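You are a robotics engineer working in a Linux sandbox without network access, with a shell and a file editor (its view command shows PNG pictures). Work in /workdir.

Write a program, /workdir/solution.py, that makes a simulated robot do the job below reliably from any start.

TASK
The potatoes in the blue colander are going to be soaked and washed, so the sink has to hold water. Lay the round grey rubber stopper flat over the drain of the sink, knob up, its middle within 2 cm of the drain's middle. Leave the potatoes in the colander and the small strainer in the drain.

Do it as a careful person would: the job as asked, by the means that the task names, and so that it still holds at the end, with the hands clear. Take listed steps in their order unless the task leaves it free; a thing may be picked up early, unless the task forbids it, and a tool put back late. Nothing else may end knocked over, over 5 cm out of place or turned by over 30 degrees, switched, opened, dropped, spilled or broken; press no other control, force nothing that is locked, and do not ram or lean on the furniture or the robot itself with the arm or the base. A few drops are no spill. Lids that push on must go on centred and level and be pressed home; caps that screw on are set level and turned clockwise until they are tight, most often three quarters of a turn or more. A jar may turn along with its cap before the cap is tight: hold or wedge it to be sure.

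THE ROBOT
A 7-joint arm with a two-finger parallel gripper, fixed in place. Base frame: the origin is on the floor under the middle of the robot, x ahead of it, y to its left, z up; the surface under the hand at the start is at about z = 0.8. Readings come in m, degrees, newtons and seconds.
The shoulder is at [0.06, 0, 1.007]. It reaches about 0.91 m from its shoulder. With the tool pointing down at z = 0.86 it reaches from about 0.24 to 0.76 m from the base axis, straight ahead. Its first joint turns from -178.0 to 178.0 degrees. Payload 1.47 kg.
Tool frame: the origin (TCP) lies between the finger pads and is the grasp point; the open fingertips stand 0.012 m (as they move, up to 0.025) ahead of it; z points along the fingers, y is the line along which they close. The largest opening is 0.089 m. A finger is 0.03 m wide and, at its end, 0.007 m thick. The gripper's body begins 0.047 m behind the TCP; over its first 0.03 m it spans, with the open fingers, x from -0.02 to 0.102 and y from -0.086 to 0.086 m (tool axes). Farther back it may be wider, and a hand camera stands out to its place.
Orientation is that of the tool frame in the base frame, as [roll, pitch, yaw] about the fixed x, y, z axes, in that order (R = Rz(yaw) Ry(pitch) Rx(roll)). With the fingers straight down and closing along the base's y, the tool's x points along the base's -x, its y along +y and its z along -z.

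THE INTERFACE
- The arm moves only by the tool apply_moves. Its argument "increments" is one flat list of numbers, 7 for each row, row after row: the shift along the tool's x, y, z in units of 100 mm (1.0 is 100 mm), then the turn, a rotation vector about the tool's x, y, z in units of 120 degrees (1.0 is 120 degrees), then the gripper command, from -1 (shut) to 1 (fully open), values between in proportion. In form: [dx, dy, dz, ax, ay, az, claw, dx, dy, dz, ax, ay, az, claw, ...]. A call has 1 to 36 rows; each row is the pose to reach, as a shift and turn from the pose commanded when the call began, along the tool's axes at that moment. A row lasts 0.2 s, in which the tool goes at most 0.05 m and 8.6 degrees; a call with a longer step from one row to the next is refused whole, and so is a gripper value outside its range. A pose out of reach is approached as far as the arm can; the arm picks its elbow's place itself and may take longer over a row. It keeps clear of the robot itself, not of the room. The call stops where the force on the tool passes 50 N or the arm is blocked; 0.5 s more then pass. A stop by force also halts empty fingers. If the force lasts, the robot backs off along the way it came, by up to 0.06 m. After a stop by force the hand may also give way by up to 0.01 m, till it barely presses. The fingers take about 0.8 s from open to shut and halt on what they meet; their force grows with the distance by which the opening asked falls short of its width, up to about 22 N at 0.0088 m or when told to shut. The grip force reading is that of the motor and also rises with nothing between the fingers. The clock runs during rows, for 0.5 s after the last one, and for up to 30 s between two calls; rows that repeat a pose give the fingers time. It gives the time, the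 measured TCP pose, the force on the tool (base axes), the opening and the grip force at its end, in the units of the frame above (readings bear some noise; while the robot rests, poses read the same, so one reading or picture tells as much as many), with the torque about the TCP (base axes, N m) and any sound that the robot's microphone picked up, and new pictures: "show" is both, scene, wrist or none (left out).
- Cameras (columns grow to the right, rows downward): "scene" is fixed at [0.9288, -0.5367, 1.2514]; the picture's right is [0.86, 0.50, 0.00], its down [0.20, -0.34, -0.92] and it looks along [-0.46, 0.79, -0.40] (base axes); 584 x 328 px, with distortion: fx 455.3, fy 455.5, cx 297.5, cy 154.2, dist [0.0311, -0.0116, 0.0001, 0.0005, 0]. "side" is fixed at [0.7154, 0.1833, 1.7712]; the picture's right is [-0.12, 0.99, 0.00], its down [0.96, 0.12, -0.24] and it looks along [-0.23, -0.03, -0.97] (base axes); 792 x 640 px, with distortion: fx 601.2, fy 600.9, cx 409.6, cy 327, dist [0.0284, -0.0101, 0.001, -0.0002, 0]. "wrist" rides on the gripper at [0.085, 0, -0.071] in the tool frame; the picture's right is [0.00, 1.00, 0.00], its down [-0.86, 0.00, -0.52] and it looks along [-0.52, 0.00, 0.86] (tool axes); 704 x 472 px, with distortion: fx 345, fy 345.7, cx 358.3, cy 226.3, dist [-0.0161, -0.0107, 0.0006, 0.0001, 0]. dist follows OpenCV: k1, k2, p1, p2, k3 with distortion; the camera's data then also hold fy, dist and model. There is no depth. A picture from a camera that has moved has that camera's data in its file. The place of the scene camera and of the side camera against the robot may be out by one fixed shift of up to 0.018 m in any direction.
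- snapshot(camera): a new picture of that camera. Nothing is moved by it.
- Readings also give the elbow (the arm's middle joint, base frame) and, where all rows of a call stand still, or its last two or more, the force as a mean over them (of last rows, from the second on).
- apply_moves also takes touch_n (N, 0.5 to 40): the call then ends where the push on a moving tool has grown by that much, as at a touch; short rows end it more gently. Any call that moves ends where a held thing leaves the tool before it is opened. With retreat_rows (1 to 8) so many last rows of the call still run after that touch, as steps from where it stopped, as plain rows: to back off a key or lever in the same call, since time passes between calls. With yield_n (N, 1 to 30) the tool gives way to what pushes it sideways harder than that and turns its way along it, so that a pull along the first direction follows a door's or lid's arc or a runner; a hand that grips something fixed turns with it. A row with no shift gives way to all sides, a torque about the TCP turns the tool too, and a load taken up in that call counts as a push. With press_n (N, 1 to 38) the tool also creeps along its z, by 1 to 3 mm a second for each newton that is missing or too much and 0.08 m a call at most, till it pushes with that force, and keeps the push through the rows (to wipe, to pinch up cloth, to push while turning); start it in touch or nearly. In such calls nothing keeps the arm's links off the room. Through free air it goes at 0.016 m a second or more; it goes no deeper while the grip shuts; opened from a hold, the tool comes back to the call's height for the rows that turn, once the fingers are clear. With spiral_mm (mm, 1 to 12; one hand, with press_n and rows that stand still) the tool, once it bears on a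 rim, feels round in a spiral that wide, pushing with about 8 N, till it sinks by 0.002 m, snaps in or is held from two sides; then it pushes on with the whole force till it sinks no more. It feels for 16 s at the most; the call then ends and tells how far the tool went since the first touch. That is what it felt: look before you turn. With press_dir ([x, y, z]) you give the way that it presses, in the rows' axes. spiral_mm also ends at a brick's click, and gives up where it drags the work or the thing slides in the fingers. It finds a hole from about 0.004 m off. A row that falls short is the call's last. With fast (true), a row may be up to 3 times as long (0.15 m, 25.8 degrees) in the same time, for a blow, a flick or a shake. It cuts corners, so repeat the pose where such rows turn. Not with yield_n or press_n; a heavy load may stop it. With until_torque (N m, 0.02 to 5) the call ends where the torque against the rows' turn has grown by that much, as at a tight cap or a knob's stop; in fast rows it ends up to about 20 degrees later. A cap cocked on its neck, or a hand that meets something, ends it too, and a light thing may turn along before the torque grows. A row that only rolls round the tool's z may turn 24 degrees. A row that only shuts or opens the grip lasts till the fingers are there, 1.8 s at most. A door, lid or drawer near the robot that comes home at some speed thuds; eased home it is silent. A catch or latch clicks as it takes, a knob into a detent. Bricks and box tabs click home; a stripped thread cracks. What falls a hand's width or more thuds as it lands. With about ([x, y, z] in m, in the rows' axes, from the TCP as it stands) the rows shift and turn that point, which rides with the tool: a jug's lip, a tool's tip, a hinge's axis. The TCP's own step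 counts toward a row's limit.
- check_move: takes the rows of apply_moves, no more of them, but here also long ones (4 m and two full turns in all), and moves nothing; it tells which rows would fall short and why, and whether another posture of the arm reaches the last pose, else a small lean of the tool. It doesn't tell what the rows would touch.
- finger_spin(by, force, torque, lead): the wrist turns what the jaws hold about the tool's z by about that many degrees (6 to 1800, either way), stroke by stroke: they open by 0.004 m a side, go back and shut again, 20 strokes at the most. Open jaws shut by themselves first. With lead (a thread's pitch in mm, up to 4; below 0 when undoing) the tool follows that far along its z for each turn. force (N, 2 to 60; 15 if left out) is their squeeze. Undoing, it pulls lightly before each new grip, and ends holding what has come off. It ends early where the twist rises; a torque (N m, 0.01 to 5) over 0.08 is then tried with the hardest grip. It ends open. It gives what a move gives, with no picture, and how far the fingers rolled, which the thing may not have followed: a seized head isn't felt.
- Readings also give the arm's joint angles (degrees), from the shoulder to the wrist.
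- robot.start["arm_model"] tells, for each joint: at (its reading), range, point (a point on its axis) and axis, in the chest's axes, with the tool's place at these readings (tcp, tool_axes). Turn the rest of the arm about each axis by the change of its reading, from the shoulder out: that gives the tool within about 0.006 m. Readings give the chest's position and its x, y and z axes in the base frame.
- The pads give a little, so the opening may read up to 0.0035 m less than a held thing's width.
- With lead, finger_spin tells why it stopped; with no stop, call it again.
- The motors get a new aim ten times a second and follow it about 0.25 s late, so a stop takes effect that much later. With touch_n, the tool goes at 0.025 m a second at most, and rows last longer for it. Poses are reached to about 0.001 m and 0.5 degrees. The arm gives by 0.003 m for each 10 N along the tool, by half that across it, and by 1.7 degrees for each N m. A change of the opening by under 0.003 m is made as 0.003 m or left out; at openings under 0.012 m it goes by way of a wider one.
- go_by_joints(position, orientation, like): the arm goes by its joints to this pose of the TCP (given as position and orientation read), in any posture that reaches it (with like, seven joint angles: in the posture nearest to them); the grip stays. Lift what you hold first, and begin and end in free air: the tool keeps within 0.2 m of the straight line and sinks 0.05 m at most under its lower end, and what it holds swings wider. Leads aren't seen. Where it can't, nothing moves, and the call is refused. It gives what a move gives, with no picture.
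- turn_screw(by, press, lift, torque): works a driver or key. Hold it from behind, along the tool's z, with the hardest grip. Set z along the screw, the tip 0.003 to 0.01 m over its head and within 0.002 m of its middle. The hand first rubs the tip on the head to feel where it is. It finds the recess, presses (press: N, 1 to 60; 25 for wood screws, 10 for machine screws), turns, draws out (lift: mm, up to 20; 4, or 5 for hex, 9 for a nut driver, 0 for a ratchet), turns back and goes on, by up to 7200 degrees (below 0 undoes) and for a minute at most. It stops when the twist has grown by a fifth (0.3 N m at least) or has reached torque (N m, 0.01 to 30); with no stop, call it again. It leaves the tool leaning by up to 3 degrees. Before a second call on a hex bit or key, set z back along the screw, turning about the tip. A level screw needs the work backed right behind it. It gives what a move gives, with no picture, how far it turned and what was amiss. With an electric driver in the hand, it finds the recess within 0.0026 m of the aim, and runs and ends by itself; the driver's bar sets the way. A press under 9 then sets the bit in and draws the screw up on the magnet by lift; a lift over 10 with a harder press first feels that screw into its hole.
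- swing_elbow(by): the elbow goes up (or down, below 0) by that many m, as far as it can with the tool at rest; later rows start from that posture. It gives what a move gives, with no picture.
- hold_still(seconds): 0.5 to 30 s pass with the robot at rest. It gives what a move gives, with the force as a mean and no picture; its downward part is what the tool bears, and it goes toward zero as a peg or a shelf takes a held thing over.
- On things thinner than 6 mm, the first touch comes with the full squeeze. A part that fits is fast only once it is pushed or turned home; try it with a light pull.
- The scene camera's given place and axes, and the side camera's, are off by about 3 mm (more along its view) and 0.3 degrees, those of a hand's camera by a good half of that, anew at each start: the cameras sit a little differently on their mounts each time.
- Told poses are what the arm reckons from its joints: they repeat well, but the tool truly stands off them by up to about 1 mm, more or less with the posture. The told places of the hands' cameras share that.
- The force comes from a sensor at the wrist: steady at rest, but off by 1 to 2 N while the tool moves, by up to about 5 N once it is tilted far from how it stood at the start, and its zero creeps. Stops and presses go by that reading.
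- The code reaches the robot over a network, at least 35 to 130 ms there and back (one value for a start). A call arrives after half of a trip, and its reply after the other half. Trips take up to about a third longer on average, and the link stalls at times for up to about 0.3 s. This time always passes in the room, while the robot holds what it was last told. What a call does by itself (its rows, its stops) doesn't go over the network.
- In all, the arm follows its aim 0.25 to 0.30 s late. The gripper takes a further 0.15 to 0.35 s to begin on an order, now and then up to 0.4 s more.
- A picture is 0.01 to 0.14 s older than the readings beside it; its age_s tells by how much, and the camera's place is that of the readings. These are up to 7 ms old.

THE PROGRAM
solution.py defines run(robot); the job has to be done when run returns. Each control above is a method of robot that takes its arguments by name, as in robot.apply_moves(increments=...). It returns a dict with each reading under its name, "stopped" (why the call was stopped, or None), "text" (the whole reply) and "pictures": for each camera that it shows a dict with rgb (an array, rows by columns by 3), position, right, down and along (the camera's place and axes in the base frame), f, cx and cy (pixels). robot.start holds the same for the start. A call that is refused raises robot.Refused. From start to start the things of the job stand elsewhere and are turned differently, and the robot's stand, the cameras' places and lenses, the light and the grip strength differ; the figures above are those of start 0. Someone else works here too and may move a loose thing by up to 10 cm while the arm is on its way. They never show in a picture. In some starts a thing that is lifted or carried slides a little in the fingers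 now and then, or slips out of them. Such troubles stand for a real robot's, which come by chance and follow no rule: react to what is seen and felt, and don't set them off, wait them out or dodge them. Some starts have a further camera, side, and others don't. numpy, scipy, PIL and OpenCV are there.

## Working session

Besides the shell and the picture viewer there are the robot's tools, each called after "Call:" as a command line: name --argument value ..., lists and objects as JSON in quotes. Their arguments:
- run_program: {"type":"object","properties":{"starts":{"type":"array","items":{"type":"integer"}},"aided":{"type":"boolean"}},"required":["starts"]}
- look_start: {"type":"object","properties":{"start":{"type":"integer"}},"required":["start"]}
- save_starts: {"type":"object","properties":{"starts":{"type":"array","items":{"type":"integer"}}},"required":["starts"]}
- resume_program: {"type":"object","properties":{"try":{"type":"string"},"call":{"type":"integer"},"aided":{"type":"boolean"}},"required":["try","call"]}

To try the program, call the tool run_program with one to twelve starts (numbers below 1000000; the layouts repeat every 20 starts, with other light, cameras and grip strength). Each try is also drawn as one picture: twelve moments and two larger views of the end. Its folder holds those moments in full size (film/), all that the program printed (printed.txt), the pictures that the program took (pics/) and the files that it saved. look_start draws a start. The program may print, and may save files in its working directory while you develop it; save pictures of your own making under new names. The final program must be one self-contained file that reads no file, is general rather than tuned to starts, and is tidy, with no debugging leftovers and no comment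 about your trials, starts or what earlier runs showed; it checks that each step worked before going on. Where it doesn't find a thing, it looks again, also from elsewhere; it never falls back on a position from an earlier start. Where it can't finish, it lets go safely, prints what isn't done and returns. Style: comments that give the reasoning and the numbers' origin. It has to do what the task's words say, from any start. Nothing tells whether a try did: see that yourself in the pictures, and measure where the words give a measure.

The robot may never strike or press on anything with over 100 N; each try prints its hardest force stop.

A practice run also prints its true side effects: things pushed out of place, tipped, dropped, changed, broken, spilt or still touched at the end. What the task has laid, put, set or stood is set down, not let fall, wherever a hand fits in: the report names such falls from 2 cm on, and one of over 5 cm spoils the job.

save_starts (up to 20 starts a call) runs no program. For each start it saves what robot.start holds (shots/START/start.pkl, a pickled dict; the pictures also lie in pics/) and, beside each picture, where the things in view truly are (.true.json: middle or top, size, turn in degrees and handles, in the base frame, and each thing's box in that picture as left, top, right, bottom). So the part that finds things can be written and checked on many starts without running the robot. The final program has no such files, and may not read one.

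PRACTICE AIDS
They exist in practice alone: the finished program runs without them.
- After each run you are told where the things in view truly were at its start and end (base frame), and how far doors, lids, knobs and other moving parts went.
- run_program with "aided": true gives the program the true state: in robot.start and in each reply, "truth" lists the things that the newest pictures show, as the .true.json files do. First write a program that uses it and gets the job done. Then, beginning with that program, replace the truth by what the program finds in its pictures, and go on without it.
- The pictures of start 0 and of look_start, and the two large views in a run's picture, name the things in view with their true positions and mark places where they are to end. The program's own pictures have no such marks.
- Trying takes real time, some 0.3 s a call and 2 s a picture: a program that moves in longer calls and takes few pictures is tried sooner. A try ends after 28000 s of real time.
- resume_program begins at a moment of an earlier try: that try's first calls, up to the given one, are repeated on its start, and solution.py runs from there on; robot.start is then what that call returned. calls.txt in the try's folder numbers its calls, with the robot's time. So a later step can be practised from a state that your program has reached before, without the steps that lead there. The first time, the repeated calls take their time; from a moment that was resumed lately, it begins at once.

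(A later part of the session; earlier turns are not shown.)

View /workdir/dev/m_scene.png

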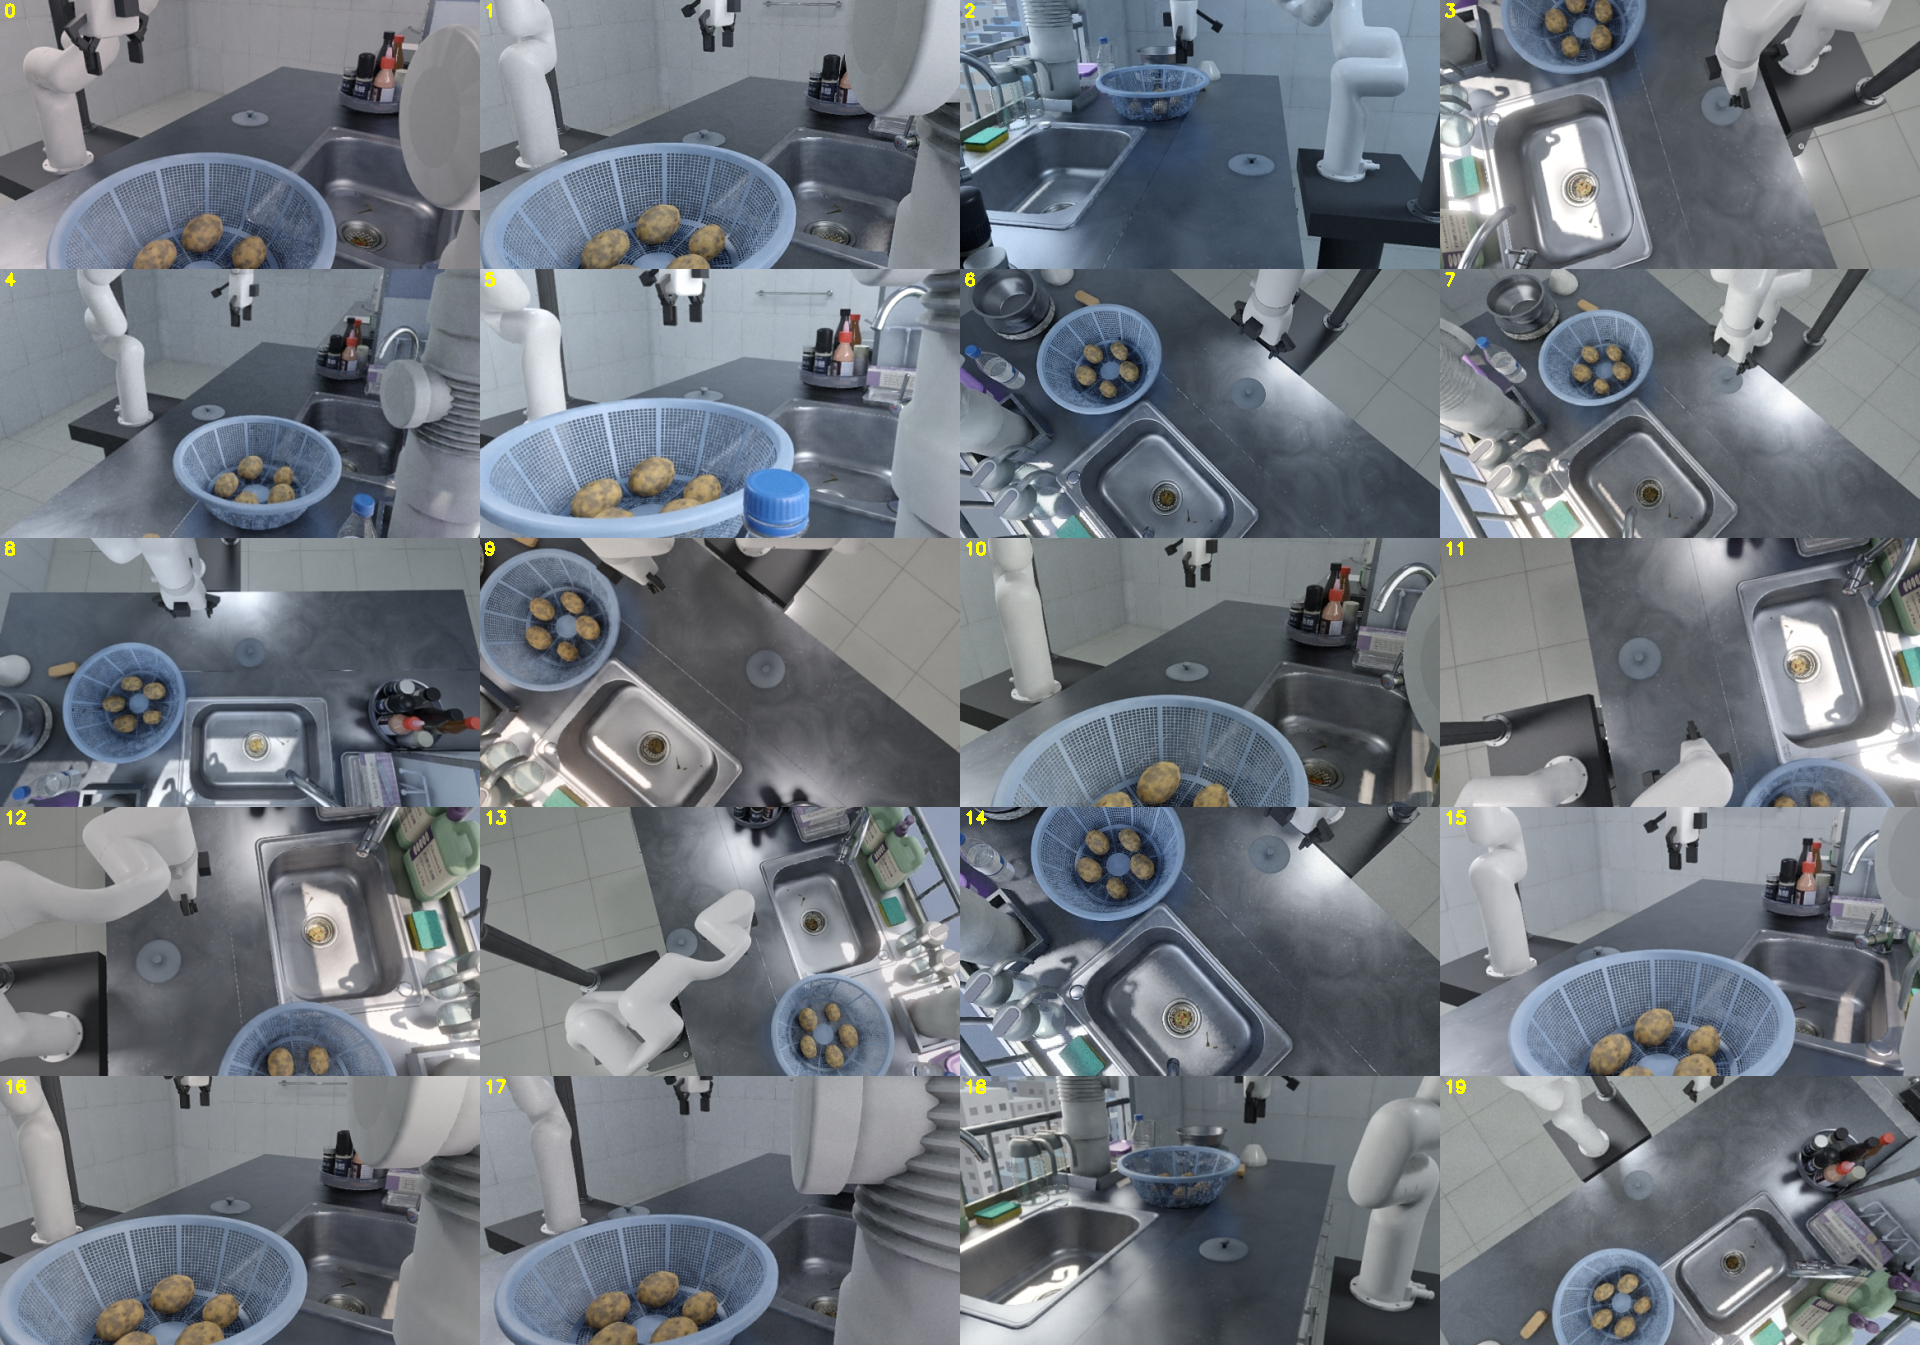

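View /workdir/dev/m_side.png

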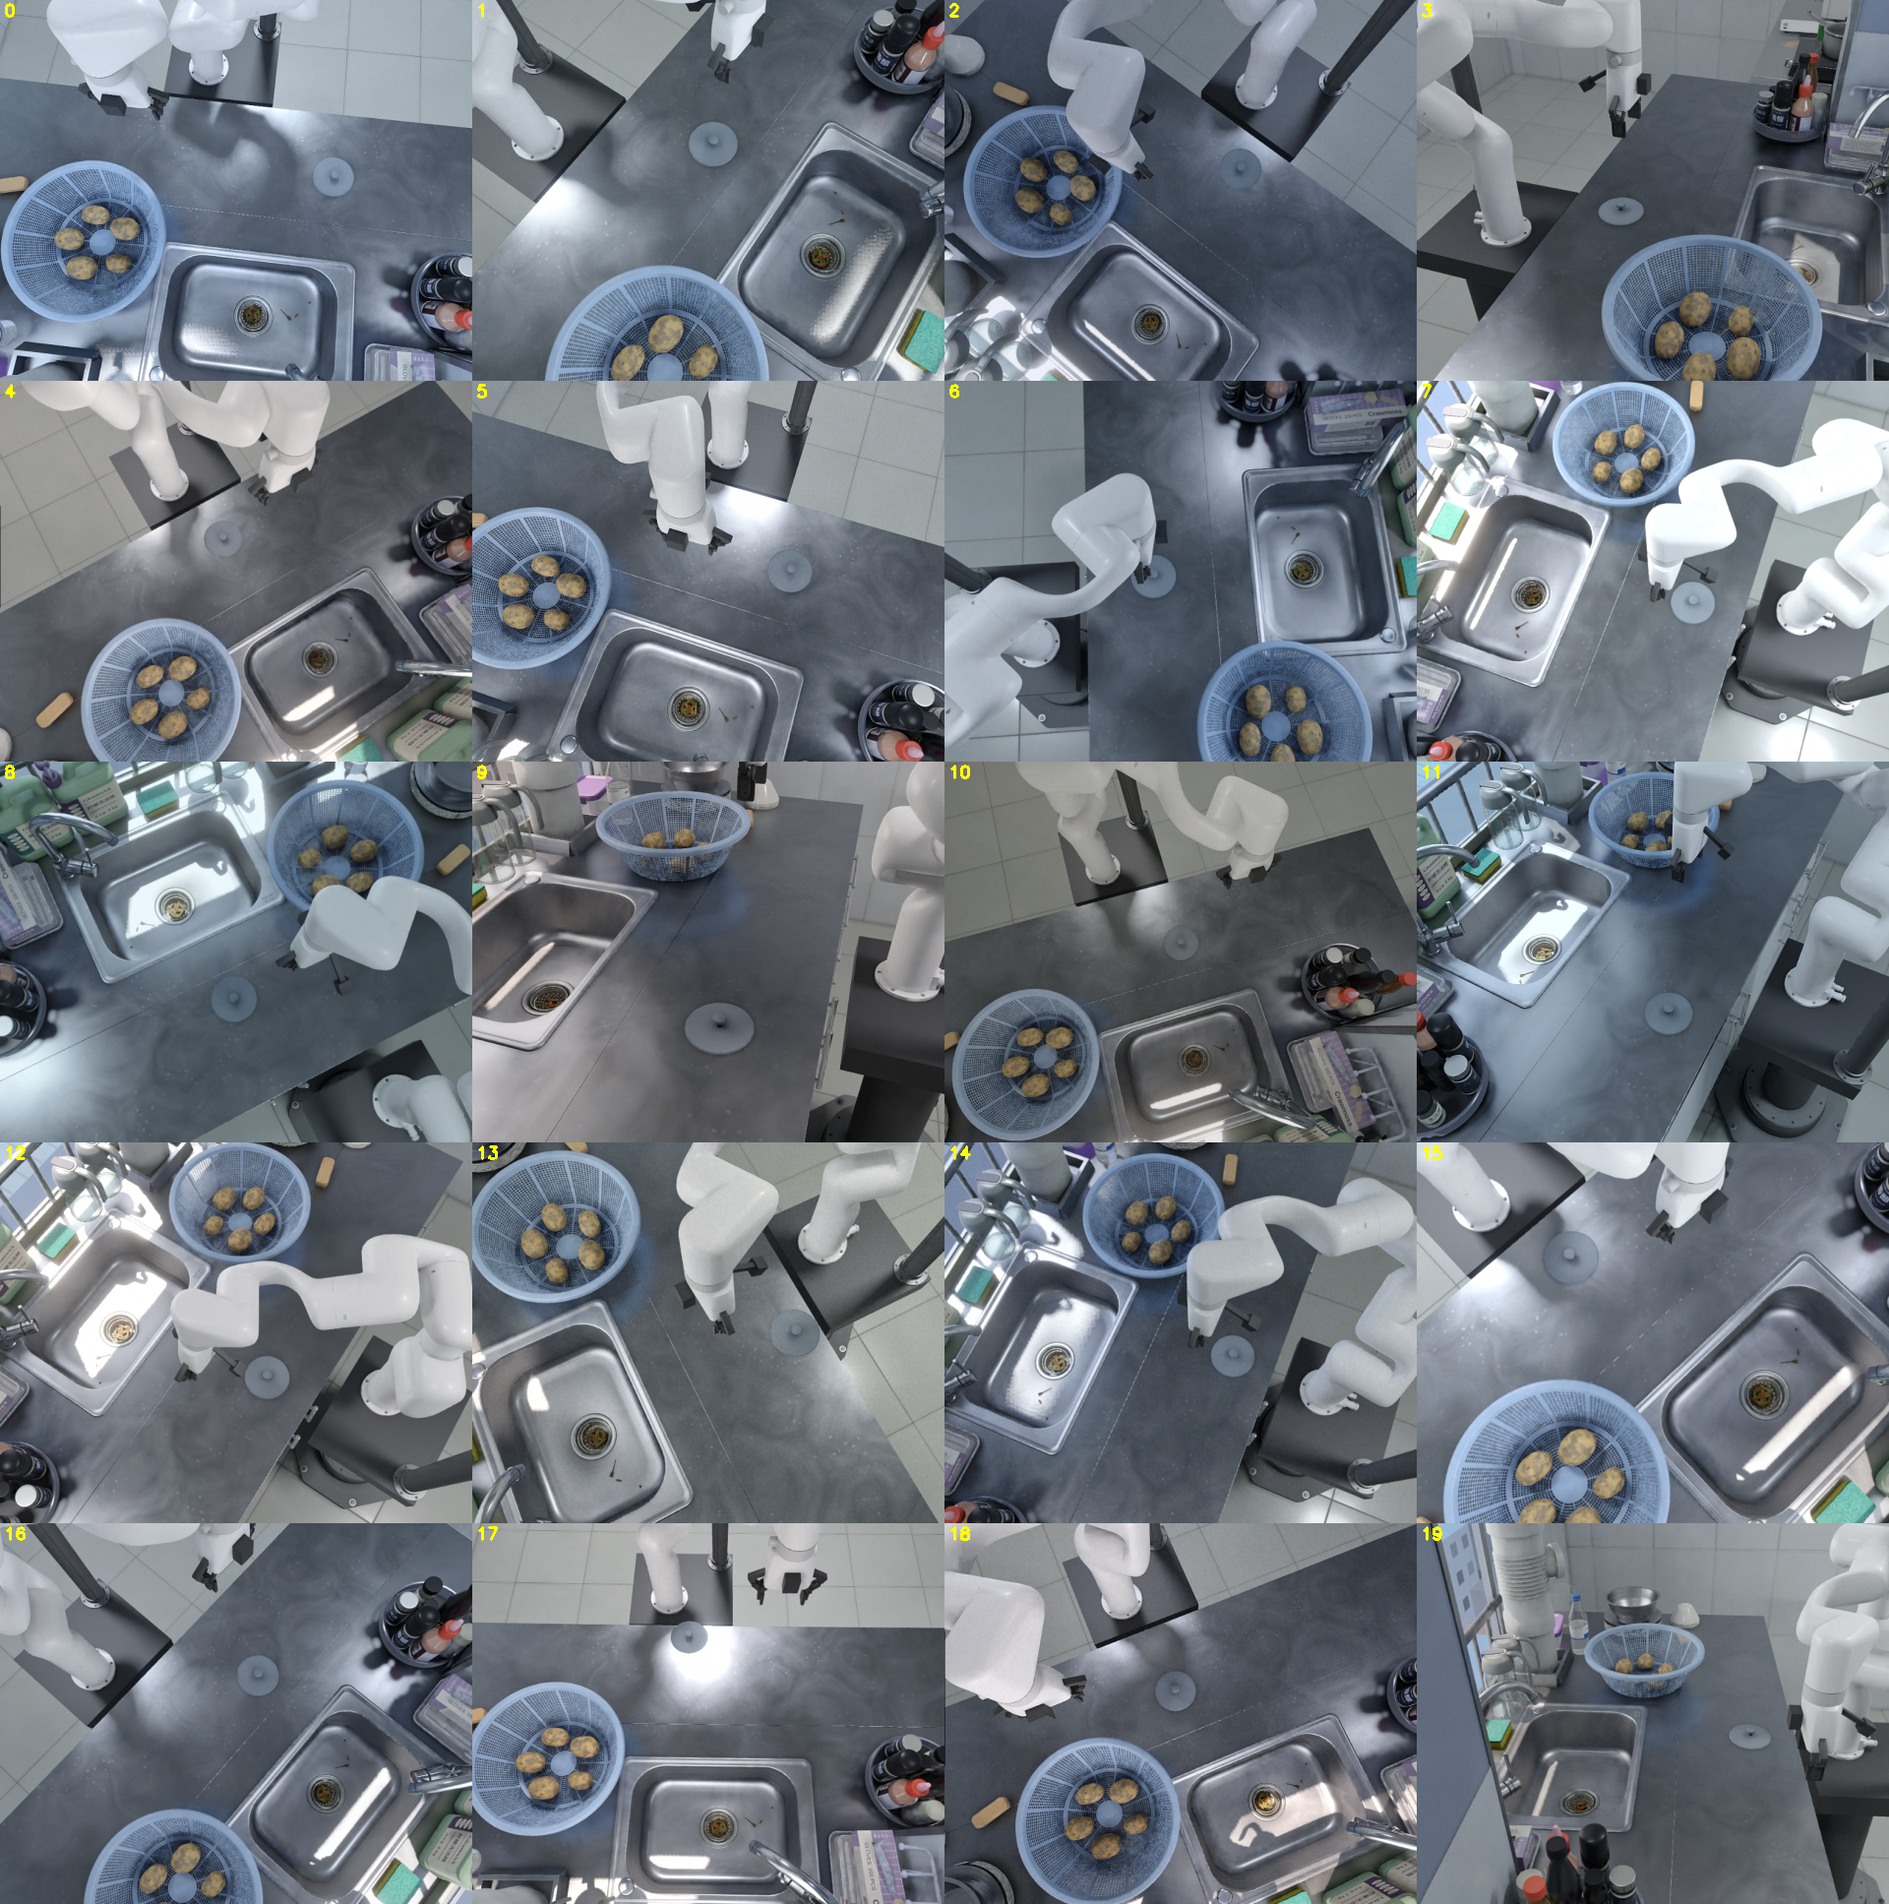

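View /workdir/dev/m_wrist.png

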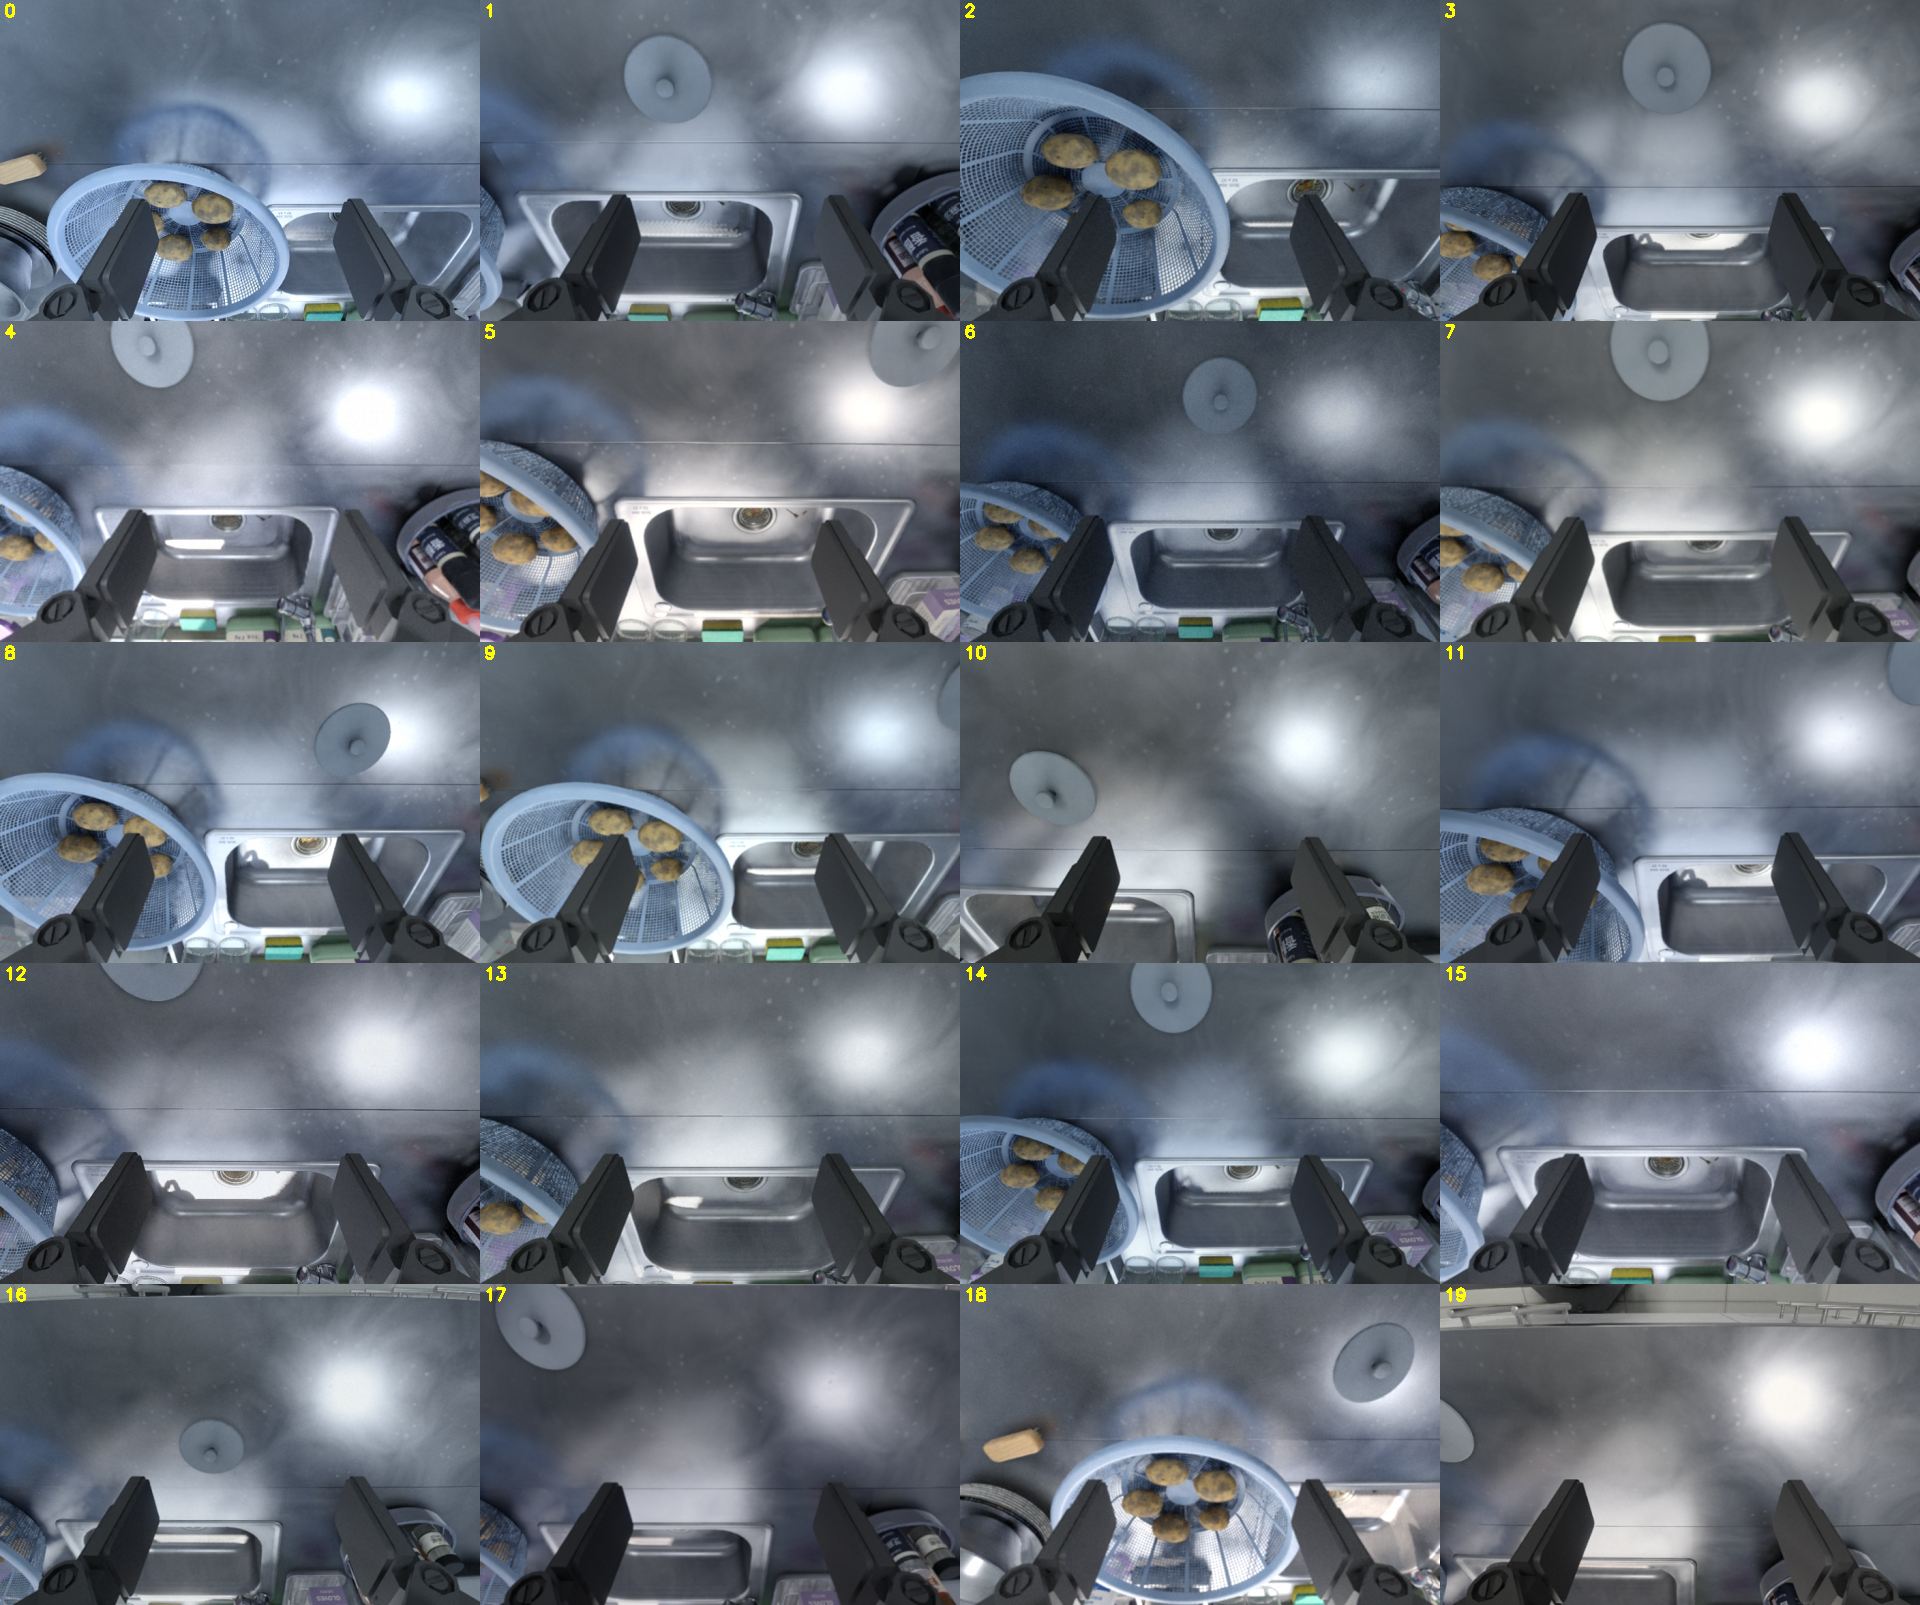

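```bash
cd /workdir; cat > dev/kin.py <<'E'
import pickle,numpy as np
from scipy.spatial.transform import Rotation as Rot
def fk(m,q,chest=np.array([0,0,1.007])):
    R=np.eye(3);t=np.zeros(3);pts=[]
    for a,p,q0,qi in zip(m['axis'],m['point'],m['at'],q):
        a=np.array(a);p=np.array(p);a=a/np.linalg.norm(a)
        pts.append(R@p+t+chest)
        Ri=Rot.from_rotvec(a*np.radians(qi-q0)).as_matrix()
        t=R@(p-Ri@p)+t;R=R@Ri
    return R@np.array(m['tcp'])+t+chest,R@np.array(m['tool_axes']).T,pts
if __name__=='__main__':
    np.set_printoptions(precision=4,suppress=True)
    for i in range(20):
        s=pickle.load(open(f'shots/{i}/start.pkl','rb'))
        print(i,s['joint angles'],s['elbow'],s['chest position'])
    m=s['arm_model']
    for q in ([0]*7,[0,0,0,90,0,90,0]):
        p,R,pts=fk(m,q);print(p,R,np.array(pts))
E
python3 dev/kin.py
python3 - <<'E'
import cv2,numpy as np
def crop(f,x0,y0,x1,y1,H=450):
    im=cv2.imread(f)[y0:y1,x0:x1]; s=H/im.shape[0]
    return cv2.resize(im,None,fx=s,fy=s,interpolation=cv2.INTER_CUBIC)[:H]
a=[crop('/workdir/shots/3/pics/000_side.png',250,20,430,250),crop('/workdir/shots/9/pics/000_side.png',345,390,485,500),crop('/workdir/shots/10/pics/000_wrist.png',60,150,220,280),crop('/workdir/shots/18/pics/000_scene.png',285,185,360,235)]
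cv2.imwrite('/workdir/dev/z.png',np.hstack(a))
E
```

```text
0 [-99.2, -60.2, 47.6, 120.2, 41.6, 104.8, 122.1] [0.1358, 0.227, 1.183] [-0.0001, -0.0001, 1.007]
1 [34.3, 1.0, 2.5, 103.2, -0.1, 75.8, -143.2] [0.106, 0.0339, 1.299] [-0.0001, 0.0001, 1.007]
2 [92.0, -54.4, -69.3, 107.1, -50.0, 96.1, -152.1] [0.117, -0.226, 1.1918] [0.0001, 0.0, 1.007]
3 [61.3, -36.2, -29.4, 131.3, -17.0, 81.5, -140.4] [0.017, -0.132, 1.27] [-0.0001, -0.0002, 1.0071]
4 [69.4, -20.5, -34.1, 110.7, -11.4, 86.7, -142.3] [0.0659, -0.0678, 1.2971] [-0.0001, 0.0002, 1.0069]
5 [90.1, -35.1, -65.1, 113.1, -31.6, 84.4, -146.9] [0.1081, -0.1499, 1.2591] [-0.0, 0.0001, 1.0071]
6 [69.2, -34.9, -33.3, 119.0, -18.3, 91.2, -139.5] [0.04, -0.133, 1.272] [-0.0001, 0.0002, 1.007]
7 [65.7, -29.3, -38.2, 125.6, -18.0, 78.8, -145.1] [0.045, -0.1109, 1.2831] [0.0001, 0.0002, 1.0069]
8 [86.6, -39.1, -51.8, 115.7, -29.7, 90.8, -138.4] [0.092, -0.162, 1.255] [-0.0002, 0.0002, 1.0068]
9 [-93.3, -50.7, 51.2, 116.9, 37.6, 98.3, 131.4] [0.1132, 0.2031, 1.218] [-0.0, -0.0001, 1.0069]
10 [53.3, 3.3, 0.3, 106.8, 0.0, 69.8, -126.3] [0.101, 0.0562, 1.2958] [-0.0001, -0.0, 1.0071]
11 [77.8, -50.7, -56.1, 127.6, -40.1, 87.5, -143.3] [0.0591, -0.213, 1.215] [0.0001, 0.0001, 1.0069]
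12 [32.2, -2.5, 0.1, 111.1, 0.0, 71.4, -147.8] [0.094, 0.021, 1.3019] [-0.0001, -0.0001, 1.007]
13 [74.4, -22.6, -49.0, 122.9, -17.5, 73.0, -147.0] [0.0761, -0.089, 1.2911] [0.0001, 0.0002, 1.007]
14 [79.0, -45.3, -42.4, 118.2, -28.9, 97.5, -137.8] [0.0601, -0.1842, 1.241] [-0.0001, 0.0, 1.007]
15 [27.2, -1.4, 0.8, 108.3, 0.0, 73.2, -152.1] [0.1002, 0.021, 1.301] [0.0, 0.0001, 1.007]
16 [55.2, -12.7, 0.8, 112.1, 0.1, 80.7, -124.1] [0.0519, -0.0109, 1.3041] [0.0001, -0.0001, 1.0071]
17 [51.2, -15.2, 1.1, 116.1, 0.3, 79.1, -127.8] [0.0431, -0.02, 1.3039] [-0.0, 0.0001, 1.0072]
18 [-41.2, -14.7, 9.1, 114.3, 2.4, 80.4, 147.4] [0.047, 0.0219, 1.304] [-0.0001, -0.0, 1.0069]
19 [62.3, -5.2, 0.9, 115.4, 0.1, 69.8, -116.8] [0.0711, 0.023, 1.3042] [-0.0, -0.0001, 1.0071]
[-0.0411 -0.      1.8893] [[-1.     -0.0001  0.    ]
 [ 0.0001 -1.      0.    ]
 [ 0.      0.      1.    ]] [[ 0.06    0.      1.007 ]
 [ 0.06    0.      1.007 ]
 [ 0.06    0.      1.3   ]
 [ 0.1124  0.      1.3   ]
 [ 0.0349 -0.      1.6425]
 [ 0.0349 -0.      1.6425]
 [-0.0411  0.      1.7395]]
[ 0.531  -0.      1.1307] [[ 1.      0.0001 -0.    ]
 [ 0.0001 -1.     -0.0001]
 [-0.      0.0001 -1.    ]] [[ 0.06    0.      1.007 ]
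 [ 0.06    0.      1.007 ]
 [ 0.06    0.      1.3   ]
 [ 0.1124  0.      1.3   ]
 [ 0.455  -0.      1.3775]
 [ 0.455  -0.      1.3775]
 [ 0.531  -0.      1.2805]]
```

View /workdir/dev/z.png

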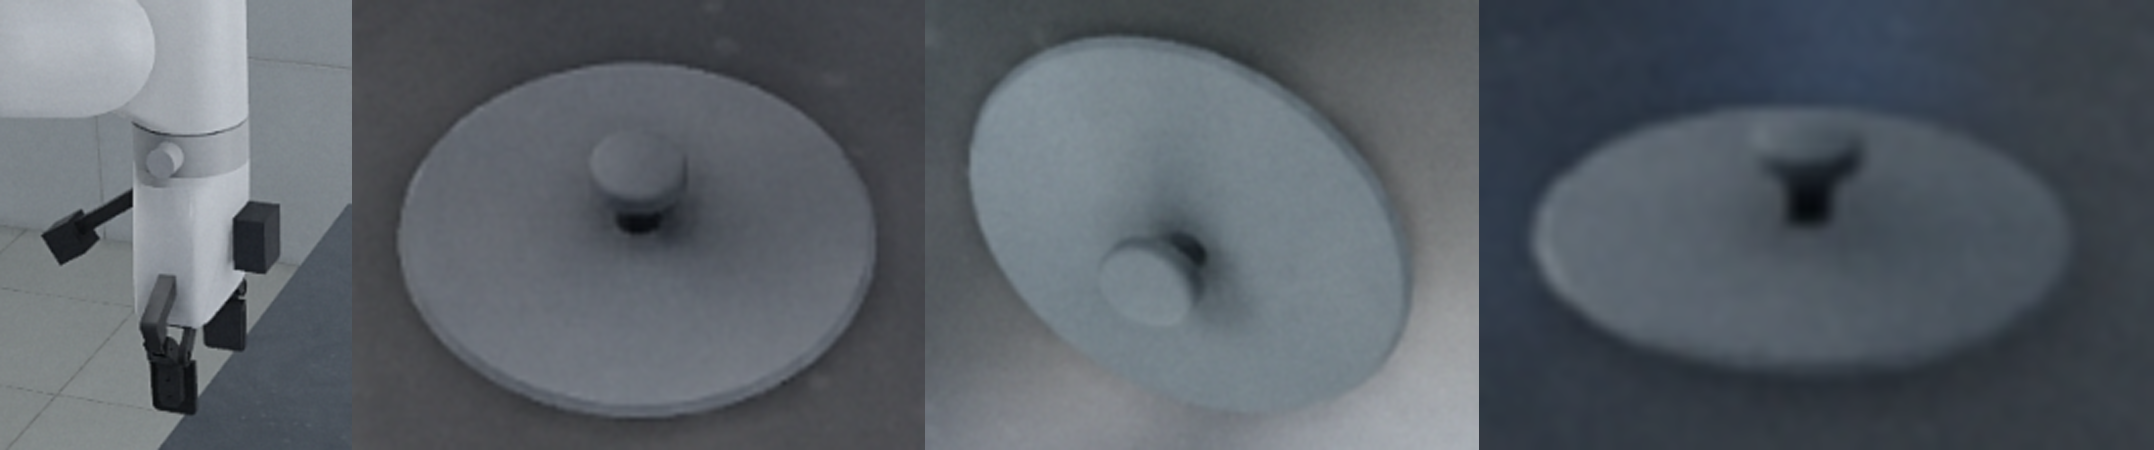

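```bash
cd /workdir; cat > dev/geo.py <<'E'
import pickle,numpy as np,cv2,json
def project(c,P):
    d=np.asarray(P,float)-np.asarray(c['position'])
    z=d@np.asarray(c['along']);x=d@np.asarray(c['right'])/z;y=d@np.asarray(c['down'])/z
    k1,k2,p1,p2,k3=c['dist'];r2=x*x+y*y;g=1+r2*(k1+r2*(k2+r2*k3))
    return np.stack([c['cx']+c['f']*(x*g+2*p1*x*y+p2*(r2+2*x*x)),c['cy']+c['fy']*(y*g+p1*(r2+2*y*y)+2*p2*x*y)],-1)
def rect(c,fn,a,b,res):
    A,B=np.meshgrid(np.arange(*a,res),np.arange(*b,res),indexing='ij')
    uv=project(c,fn(A,B)).astype(np.float32)
    im=cv2.remap(c['rgb'],uv[...,0],uv[...,1],cv2.INTER_CUBIC)[...,::-1].copy()
    return im
def grid(im,a,b,res,st):
    for v in np.arange(np.ceil(a[0]/st)*st,a[1],st):
        r=int(round((v-a[0])/res));cv2.line(im,(0,r),(12,r),(0,255,255),1);cv2.putText(im,f'{v:.2f}',(14,r+4),0,0.4,(0,255,255),1)
        for w in np.arange(np.ceil(b[0]/st)*st,b[1],st): cv2.circle(im,(int(round((w-b[0])/res)),r),1,(0,0,255),-1)
    for w in np.arange(np.ceil(b[0]/st)*st,b[1],st*2):
        c=int(round((w-b[0])/res));cv2.putText(im,f'{w:.2f}',(c-14,12),0,0.4,(0,255,255),1)
    return im
def load(i): return pickle.load(open(f'/workdir/shots/{i}/start.pkl','rb'))
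E
python3 - <<'E'
import sys;sys.path.insert(0,'/workdir/dev')
from geo import *
s=load(1);c=s['pictures']['wrist']
o=[]
a=(0.6,1.0);b=(-0.1,0.45)
for i,cam in((1,'wrist'),(6,'side')):
    c=load(i)['pictures'][cam]
    o.append(grid(rect(c,lambda A,B:np.stack([A,B,0*A+0.803],-1),a,b,0.0008),a,b,0.0008,0.02))
s=load(3);c=s['pictures']['side'];p=s['position']
a=(-1.35,-1.0);b=(0.2,0.5)
h=grid(rect(c,lambda A,B:np.stack([B,0*A+p[1],-A],-1),a,b,0.0007),a,b,0.0007,0.02)
o.append(h[:o[0].shape[0]]);print(p)
cv2.imwrite('/workdir/dev/z.png',np.hstack([x[:500] for x in o]))
E
```

```text
[0.3607, 0.1218, 1.0472]
```

View /workdir/dev/z.png

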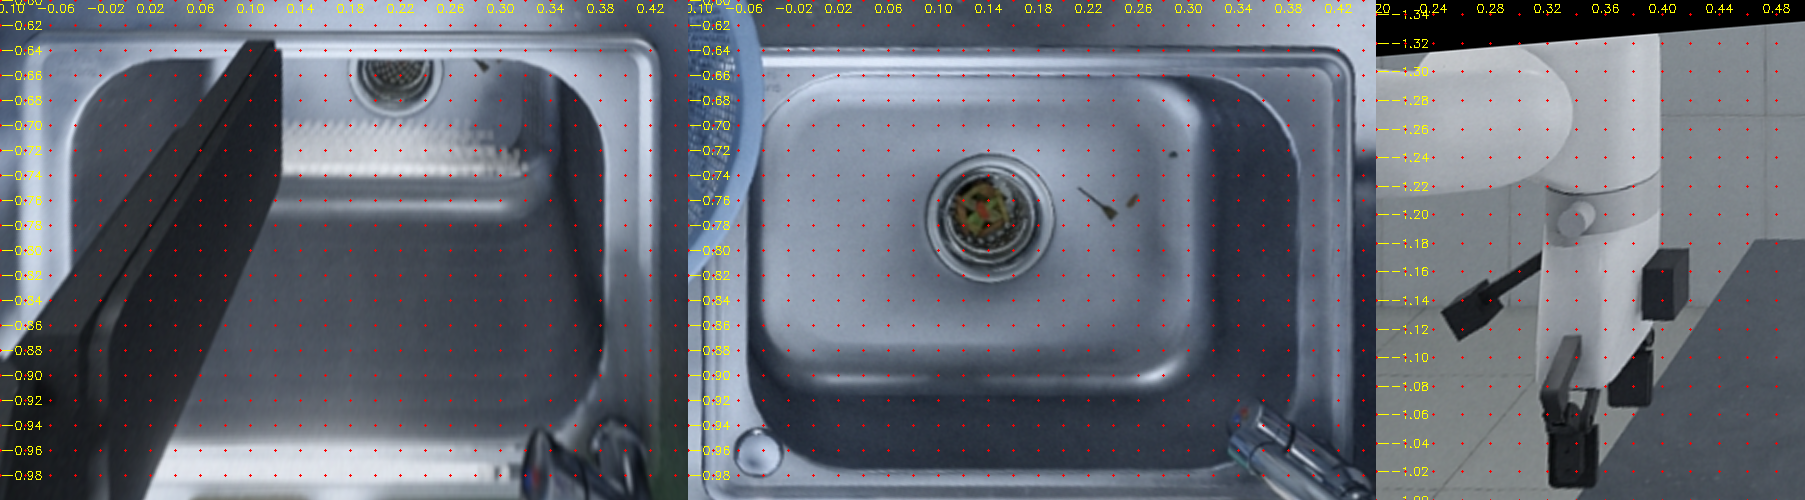

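```bash
cd /workdir; python3 - <<'E'
import sys;sys.path.insert(0,'/workdir/dev')
from geo import *
o=[]
a=(0.7,1.1);b=(0.1,0.5)
for z in (0.98,):
  for i,cam in((6,'side'),(17,'side'),(18,'side'),(13,'scene'),(3,'scene'),(19,'scene'),(11,'side'),(14,'side')):
    c=load(i)['pictures'][cam];print(c['position'])
    o.append(grid(rect(c,lambda A,B:np.stack([A,B,0*A+z],-1),a,b,0.001),a,b,0.001,0.02)[:400,:400])
cv2.imwrite('/workdir/dev/z.png',np.vstack([np.hstack(o[:4]),np.hstack(o[4:])]))
for dy in (0.13,0.18,0.23,0.28):
  for th in (10,15,20,22,25,30):
    r=np.hypot(0.74,dy);t=np.radians(th)
    zt=0.65+0.035
    w=np.array([r,zt-1.007])-0.247*np.array([np.sin(t),-np.cos(t)])-0.076*np.array([np.cos(t),np.sin(t)])
    print(dy,th,'wrist dist %.3f'%np.linalg.norm(w),'z %.3f x %.3f'%(w[1]+1.007,0.06+w[0]*0.74/r))
E
```

```text
[ 0.4519 -0.1954  2.1055]
[0.855  0.1727 1.7818]
[ 0.6517 -0.0101  1.7632]
[ 0.3343 -0.1683  2.153 ]
[0.5355 0.3777 1.7998]
[0.625  0.0475 1.8218]
[0.0557 0.8296 1.8918]
[0.262  0.4284 2.1266]
0.13 10 wrist dist 0.640 z 0.915 x 0.684
0.13 15 wrist dist 0.623 z 0.904 x 0.665
0.13 20 wrist dist 0.607 z 0.891 x 0.646
0.13 22 wrist dist 0.601 z 0.886 x 0.639
0.13 25 wrist dist 0.593 z 0.877 x 0.629
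0.13 30 wrist dist 0.581 z 0.861 x 0.614
0.18 10 wrist dist 0.650 z 0.915 x 0.686
0.18 15 wrist dist 0.633 z 0.904 x 0.667
0.18 20 wrist dist 0.617 z 0.891 x 0.649
0.18 22 wrist dist 0.611 z 0.886 x 0.642
0.18 25 wrist dist 0.603 z 0.877 x 0.632
0.18 30 wrist dist 0.591 z 0.861 x 0.616
0.23 10 wrist dist 0.664 z 0.915 x 0.688
0.23 15 wrist dist 0.646 z 0.904 x 0.669
0.23 20 wrist dist 0.630 z 0.891 x 0.651
0.23 22 wrist dist 0.624 z 0.886 x 0.644
0.23 25 wrist dist 0.616 z 0.877 x 0.635
0.23 30 wrist dist 0.604 z 0.861 x 0.619
0.28 10 wrist dist 0.680 z 0.915 x 0.690
0.28 15 wrist dist 0.662 z 0.904 x 0.672
0.28 20 wrist dist 0.646 z 0.891 x 0.654
0.28 22 wrist dist 0.640 z 0.886 x 0.648
0.28 25 wrist dist 0.632 z 0.877 x 0.638
0.28 30 wrist dist 0.619 z 0.861 x 0.623
```

View /workdir/dev/z.png

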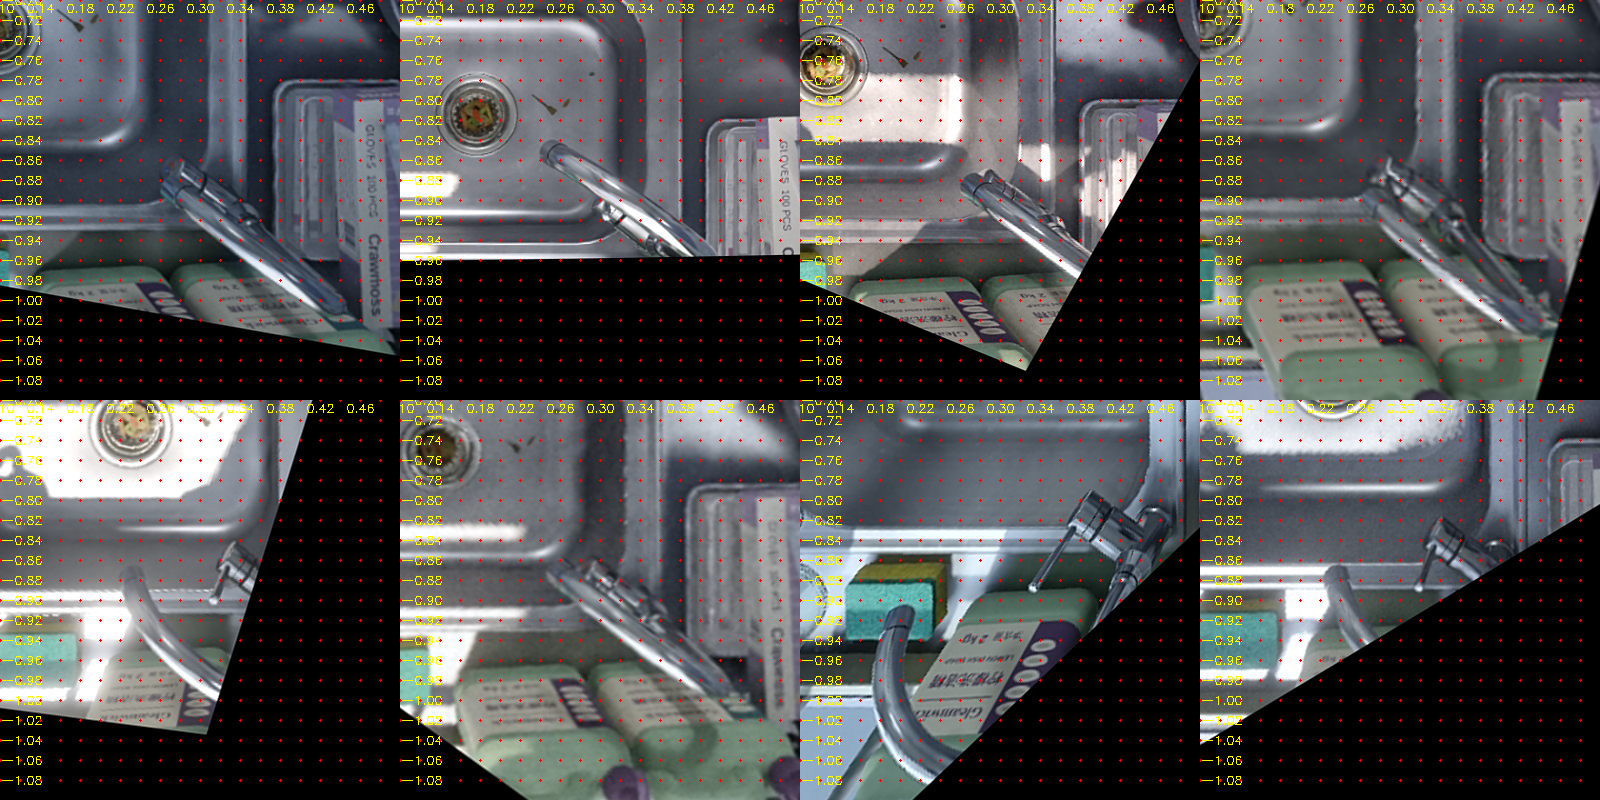

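```bash
cd /workdir; cat > solution.py <<'E'
import numpy as np, pickle
from scipy.spatial.transform import Rotation as Rot
np.set_printoptions(precision=4,suppress=True)
UP=np.array([0,0,1.0]); SH=np.array([0.06,0,1.007])
def hand(h,l):
    h,l=np.radians([h,l]);u=np.array([np.cos(h),np.sin(h),0])
    x=u*np.cos(l)+UP*np.sin(l);z=u*np.sin(l)-UP*np.cos(l)
    return np.column_stack([x,np.cross(z,x),z])
def az(p): return np.degrees(np.arctan2(p[1],p[0]-SH[0]))
class Arm:
    def __init__(s,r): s.r=r;s.last=r.start;s.grip=1.0;s.shots=[];s.truth={};s.note(r.start)
    def note(s,x):
        s.last=x
        t=x.get('truth')
        if t:
            for a in (t['things'] if isinstance(t,dict) else t): s.truth[a['name']]=a
        return x
    @property
    def p(s): return np.array(s.last['position'])
    @property
    def R(s): return Rot.from_euler('xyz',s.last['orientation'],degrees=True).as_matrix()
    def move(s,p,R=None,grip=None,step=0.035,turn=7,hold=1,**kw):
        p=np.array(p,float);R=s.R if R is None else R
        if grip is not None: s.grip=grip
        d=s.R.T@(p-s.p);w=Rot.from_matrix(s.R.T@R).as_rotvec(degrees=True)
        n=int(max(1,np.ceil(np.linalg.norm(d)/step),np.ceil(np.linalg.norm(w)/turn)))
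        rows=[[*(d*k/n*10),*(w*k/n/120),s.grip] for k in list(range(1,n+1))+[n]*hold]
        assert len(rows)<=36,len(rows)
        x=s.note(s.r.apply_moves(increments=[float(v) for r in rows for v in r],**kw))
        print('move',p,'->',s.p,'F',x['contact_force'],'gap',x['finger_gap'],x['grip_force'],'q',x['joint angles'],x['stopped'])
        return x
    def look(s,tag):
        x=s.r.snapshot(camera='wrist')
        t=x.get('truth')
        if t:
            for a in (t['things'] if isinstance(t,dict) else t): s.truth[a['name']]=a
        s.shots.append((tag,x['pictures']['wrist'],dict(s.truth),s.last['position'],s.last['orientation'],s.last['finger_gap']))
        print('look',tag,s.truth.get('sink stopper'))
def run(robot):
    a=Arm(robot)
    try: go(a,robot)
    finally: pickle.dump(a.shots,open('shots.pkl','wb'))
def go(a,robot):
    L=24
    a.move([*a.p[:2],1.15])
    p=np.array([0.49,0.16,1.2]);R=hand(az(p),0)
    x=a.note(robot.go_by_joints(position=list(p),orientation=list(Rot.from_matrix(R).as_euler('xyz',degrees=True)),like=[az(p),0,0,100,0,80,0]))
    print(x['text'])
    a.look('survey')
    p=[0.66,0.15,1.0];a.move(p,hand(az(p),L));a.look('sinkA')
    dr=np.array(a.truth['sink']['top'])+[-0.011,0.016,0]
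    h=az(dr)
    a.move(dr+[-0.06,-0.05,0.21],hand(h,L));a.look('sinkB')
    a.move(dr+[-0.06,0.03,0.21],hand(h,L));a.look('sinkC')
    a.move(dr+[-0.03,0,0.12],hand(h,L));a.look('sinkD')
    a.move(dr+[-0.08,-0.02,0.24],hand(h,L))
    a.move([0.55,a.p[1],0.98],hand(h,L))
    c=np.array(a.truth['sink stopper']['centre']);c[2]=0.8
    hg=az(c)-110
    a.move(c+[0,0,0.18],hand(hg,L));a.look('near')
    c=np.array(a.truth['sink stopper']['centre']);c[2]=0.8
    a.move(c+[0,0,0.08],hand(hg,L),grip=0.1);a.look('near2')
    c=np.array(a.truth['sink stopper']['centre']);c[2]=0.8
    R=hand(hg,L);k=c+[0,0,0.021];g=k-R[:,2]*0.016
    a.move(g+[0,0,0.012],R);a.look('near3')
    x=a.move(g-[0,0,0.012],R,step=0.002,touch_n=3);print(x['text'])
    a.move(a.p+[0,0,0.004],R)
    x=a.move(a.p,R,grip=-1,hold=4);print(x['text']);a.look('gripped')
    a.move(a.p+[0,0,0.04],R,step=0.01);a.look('lifted')
    z=a.p[2]
    a.move([0.56,dr[1]*0.5/0.74,z],hand(h,L),step=0.02);a.look('carried')
    R=hand(h,L);g=dr+[0,0,0.021]-R[:,2]*0.016
    a.move([0.74,dr[1]*0.68/0.74,z],R,step=0.02);a.look('over')
    a.move(g+[0,0,0.03],R,step=0.02);a.look('low')
    x=a.move(g-[0,0,0.01],R,step=0.002,touch_n=3);print(x['text']);a.look('down');robot.snapshot(camera='side');robot.snapshot(camera='scene')
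    a.move(a.p,R,grip=0.1,hold=3)
    a.move(a.p-R[:,2]*0.09,R);a.look('after')
    a.move(a.p-R[:,2]*0.12,R,grip=1);a.look('after2')
E
```

```text
(no output)
```

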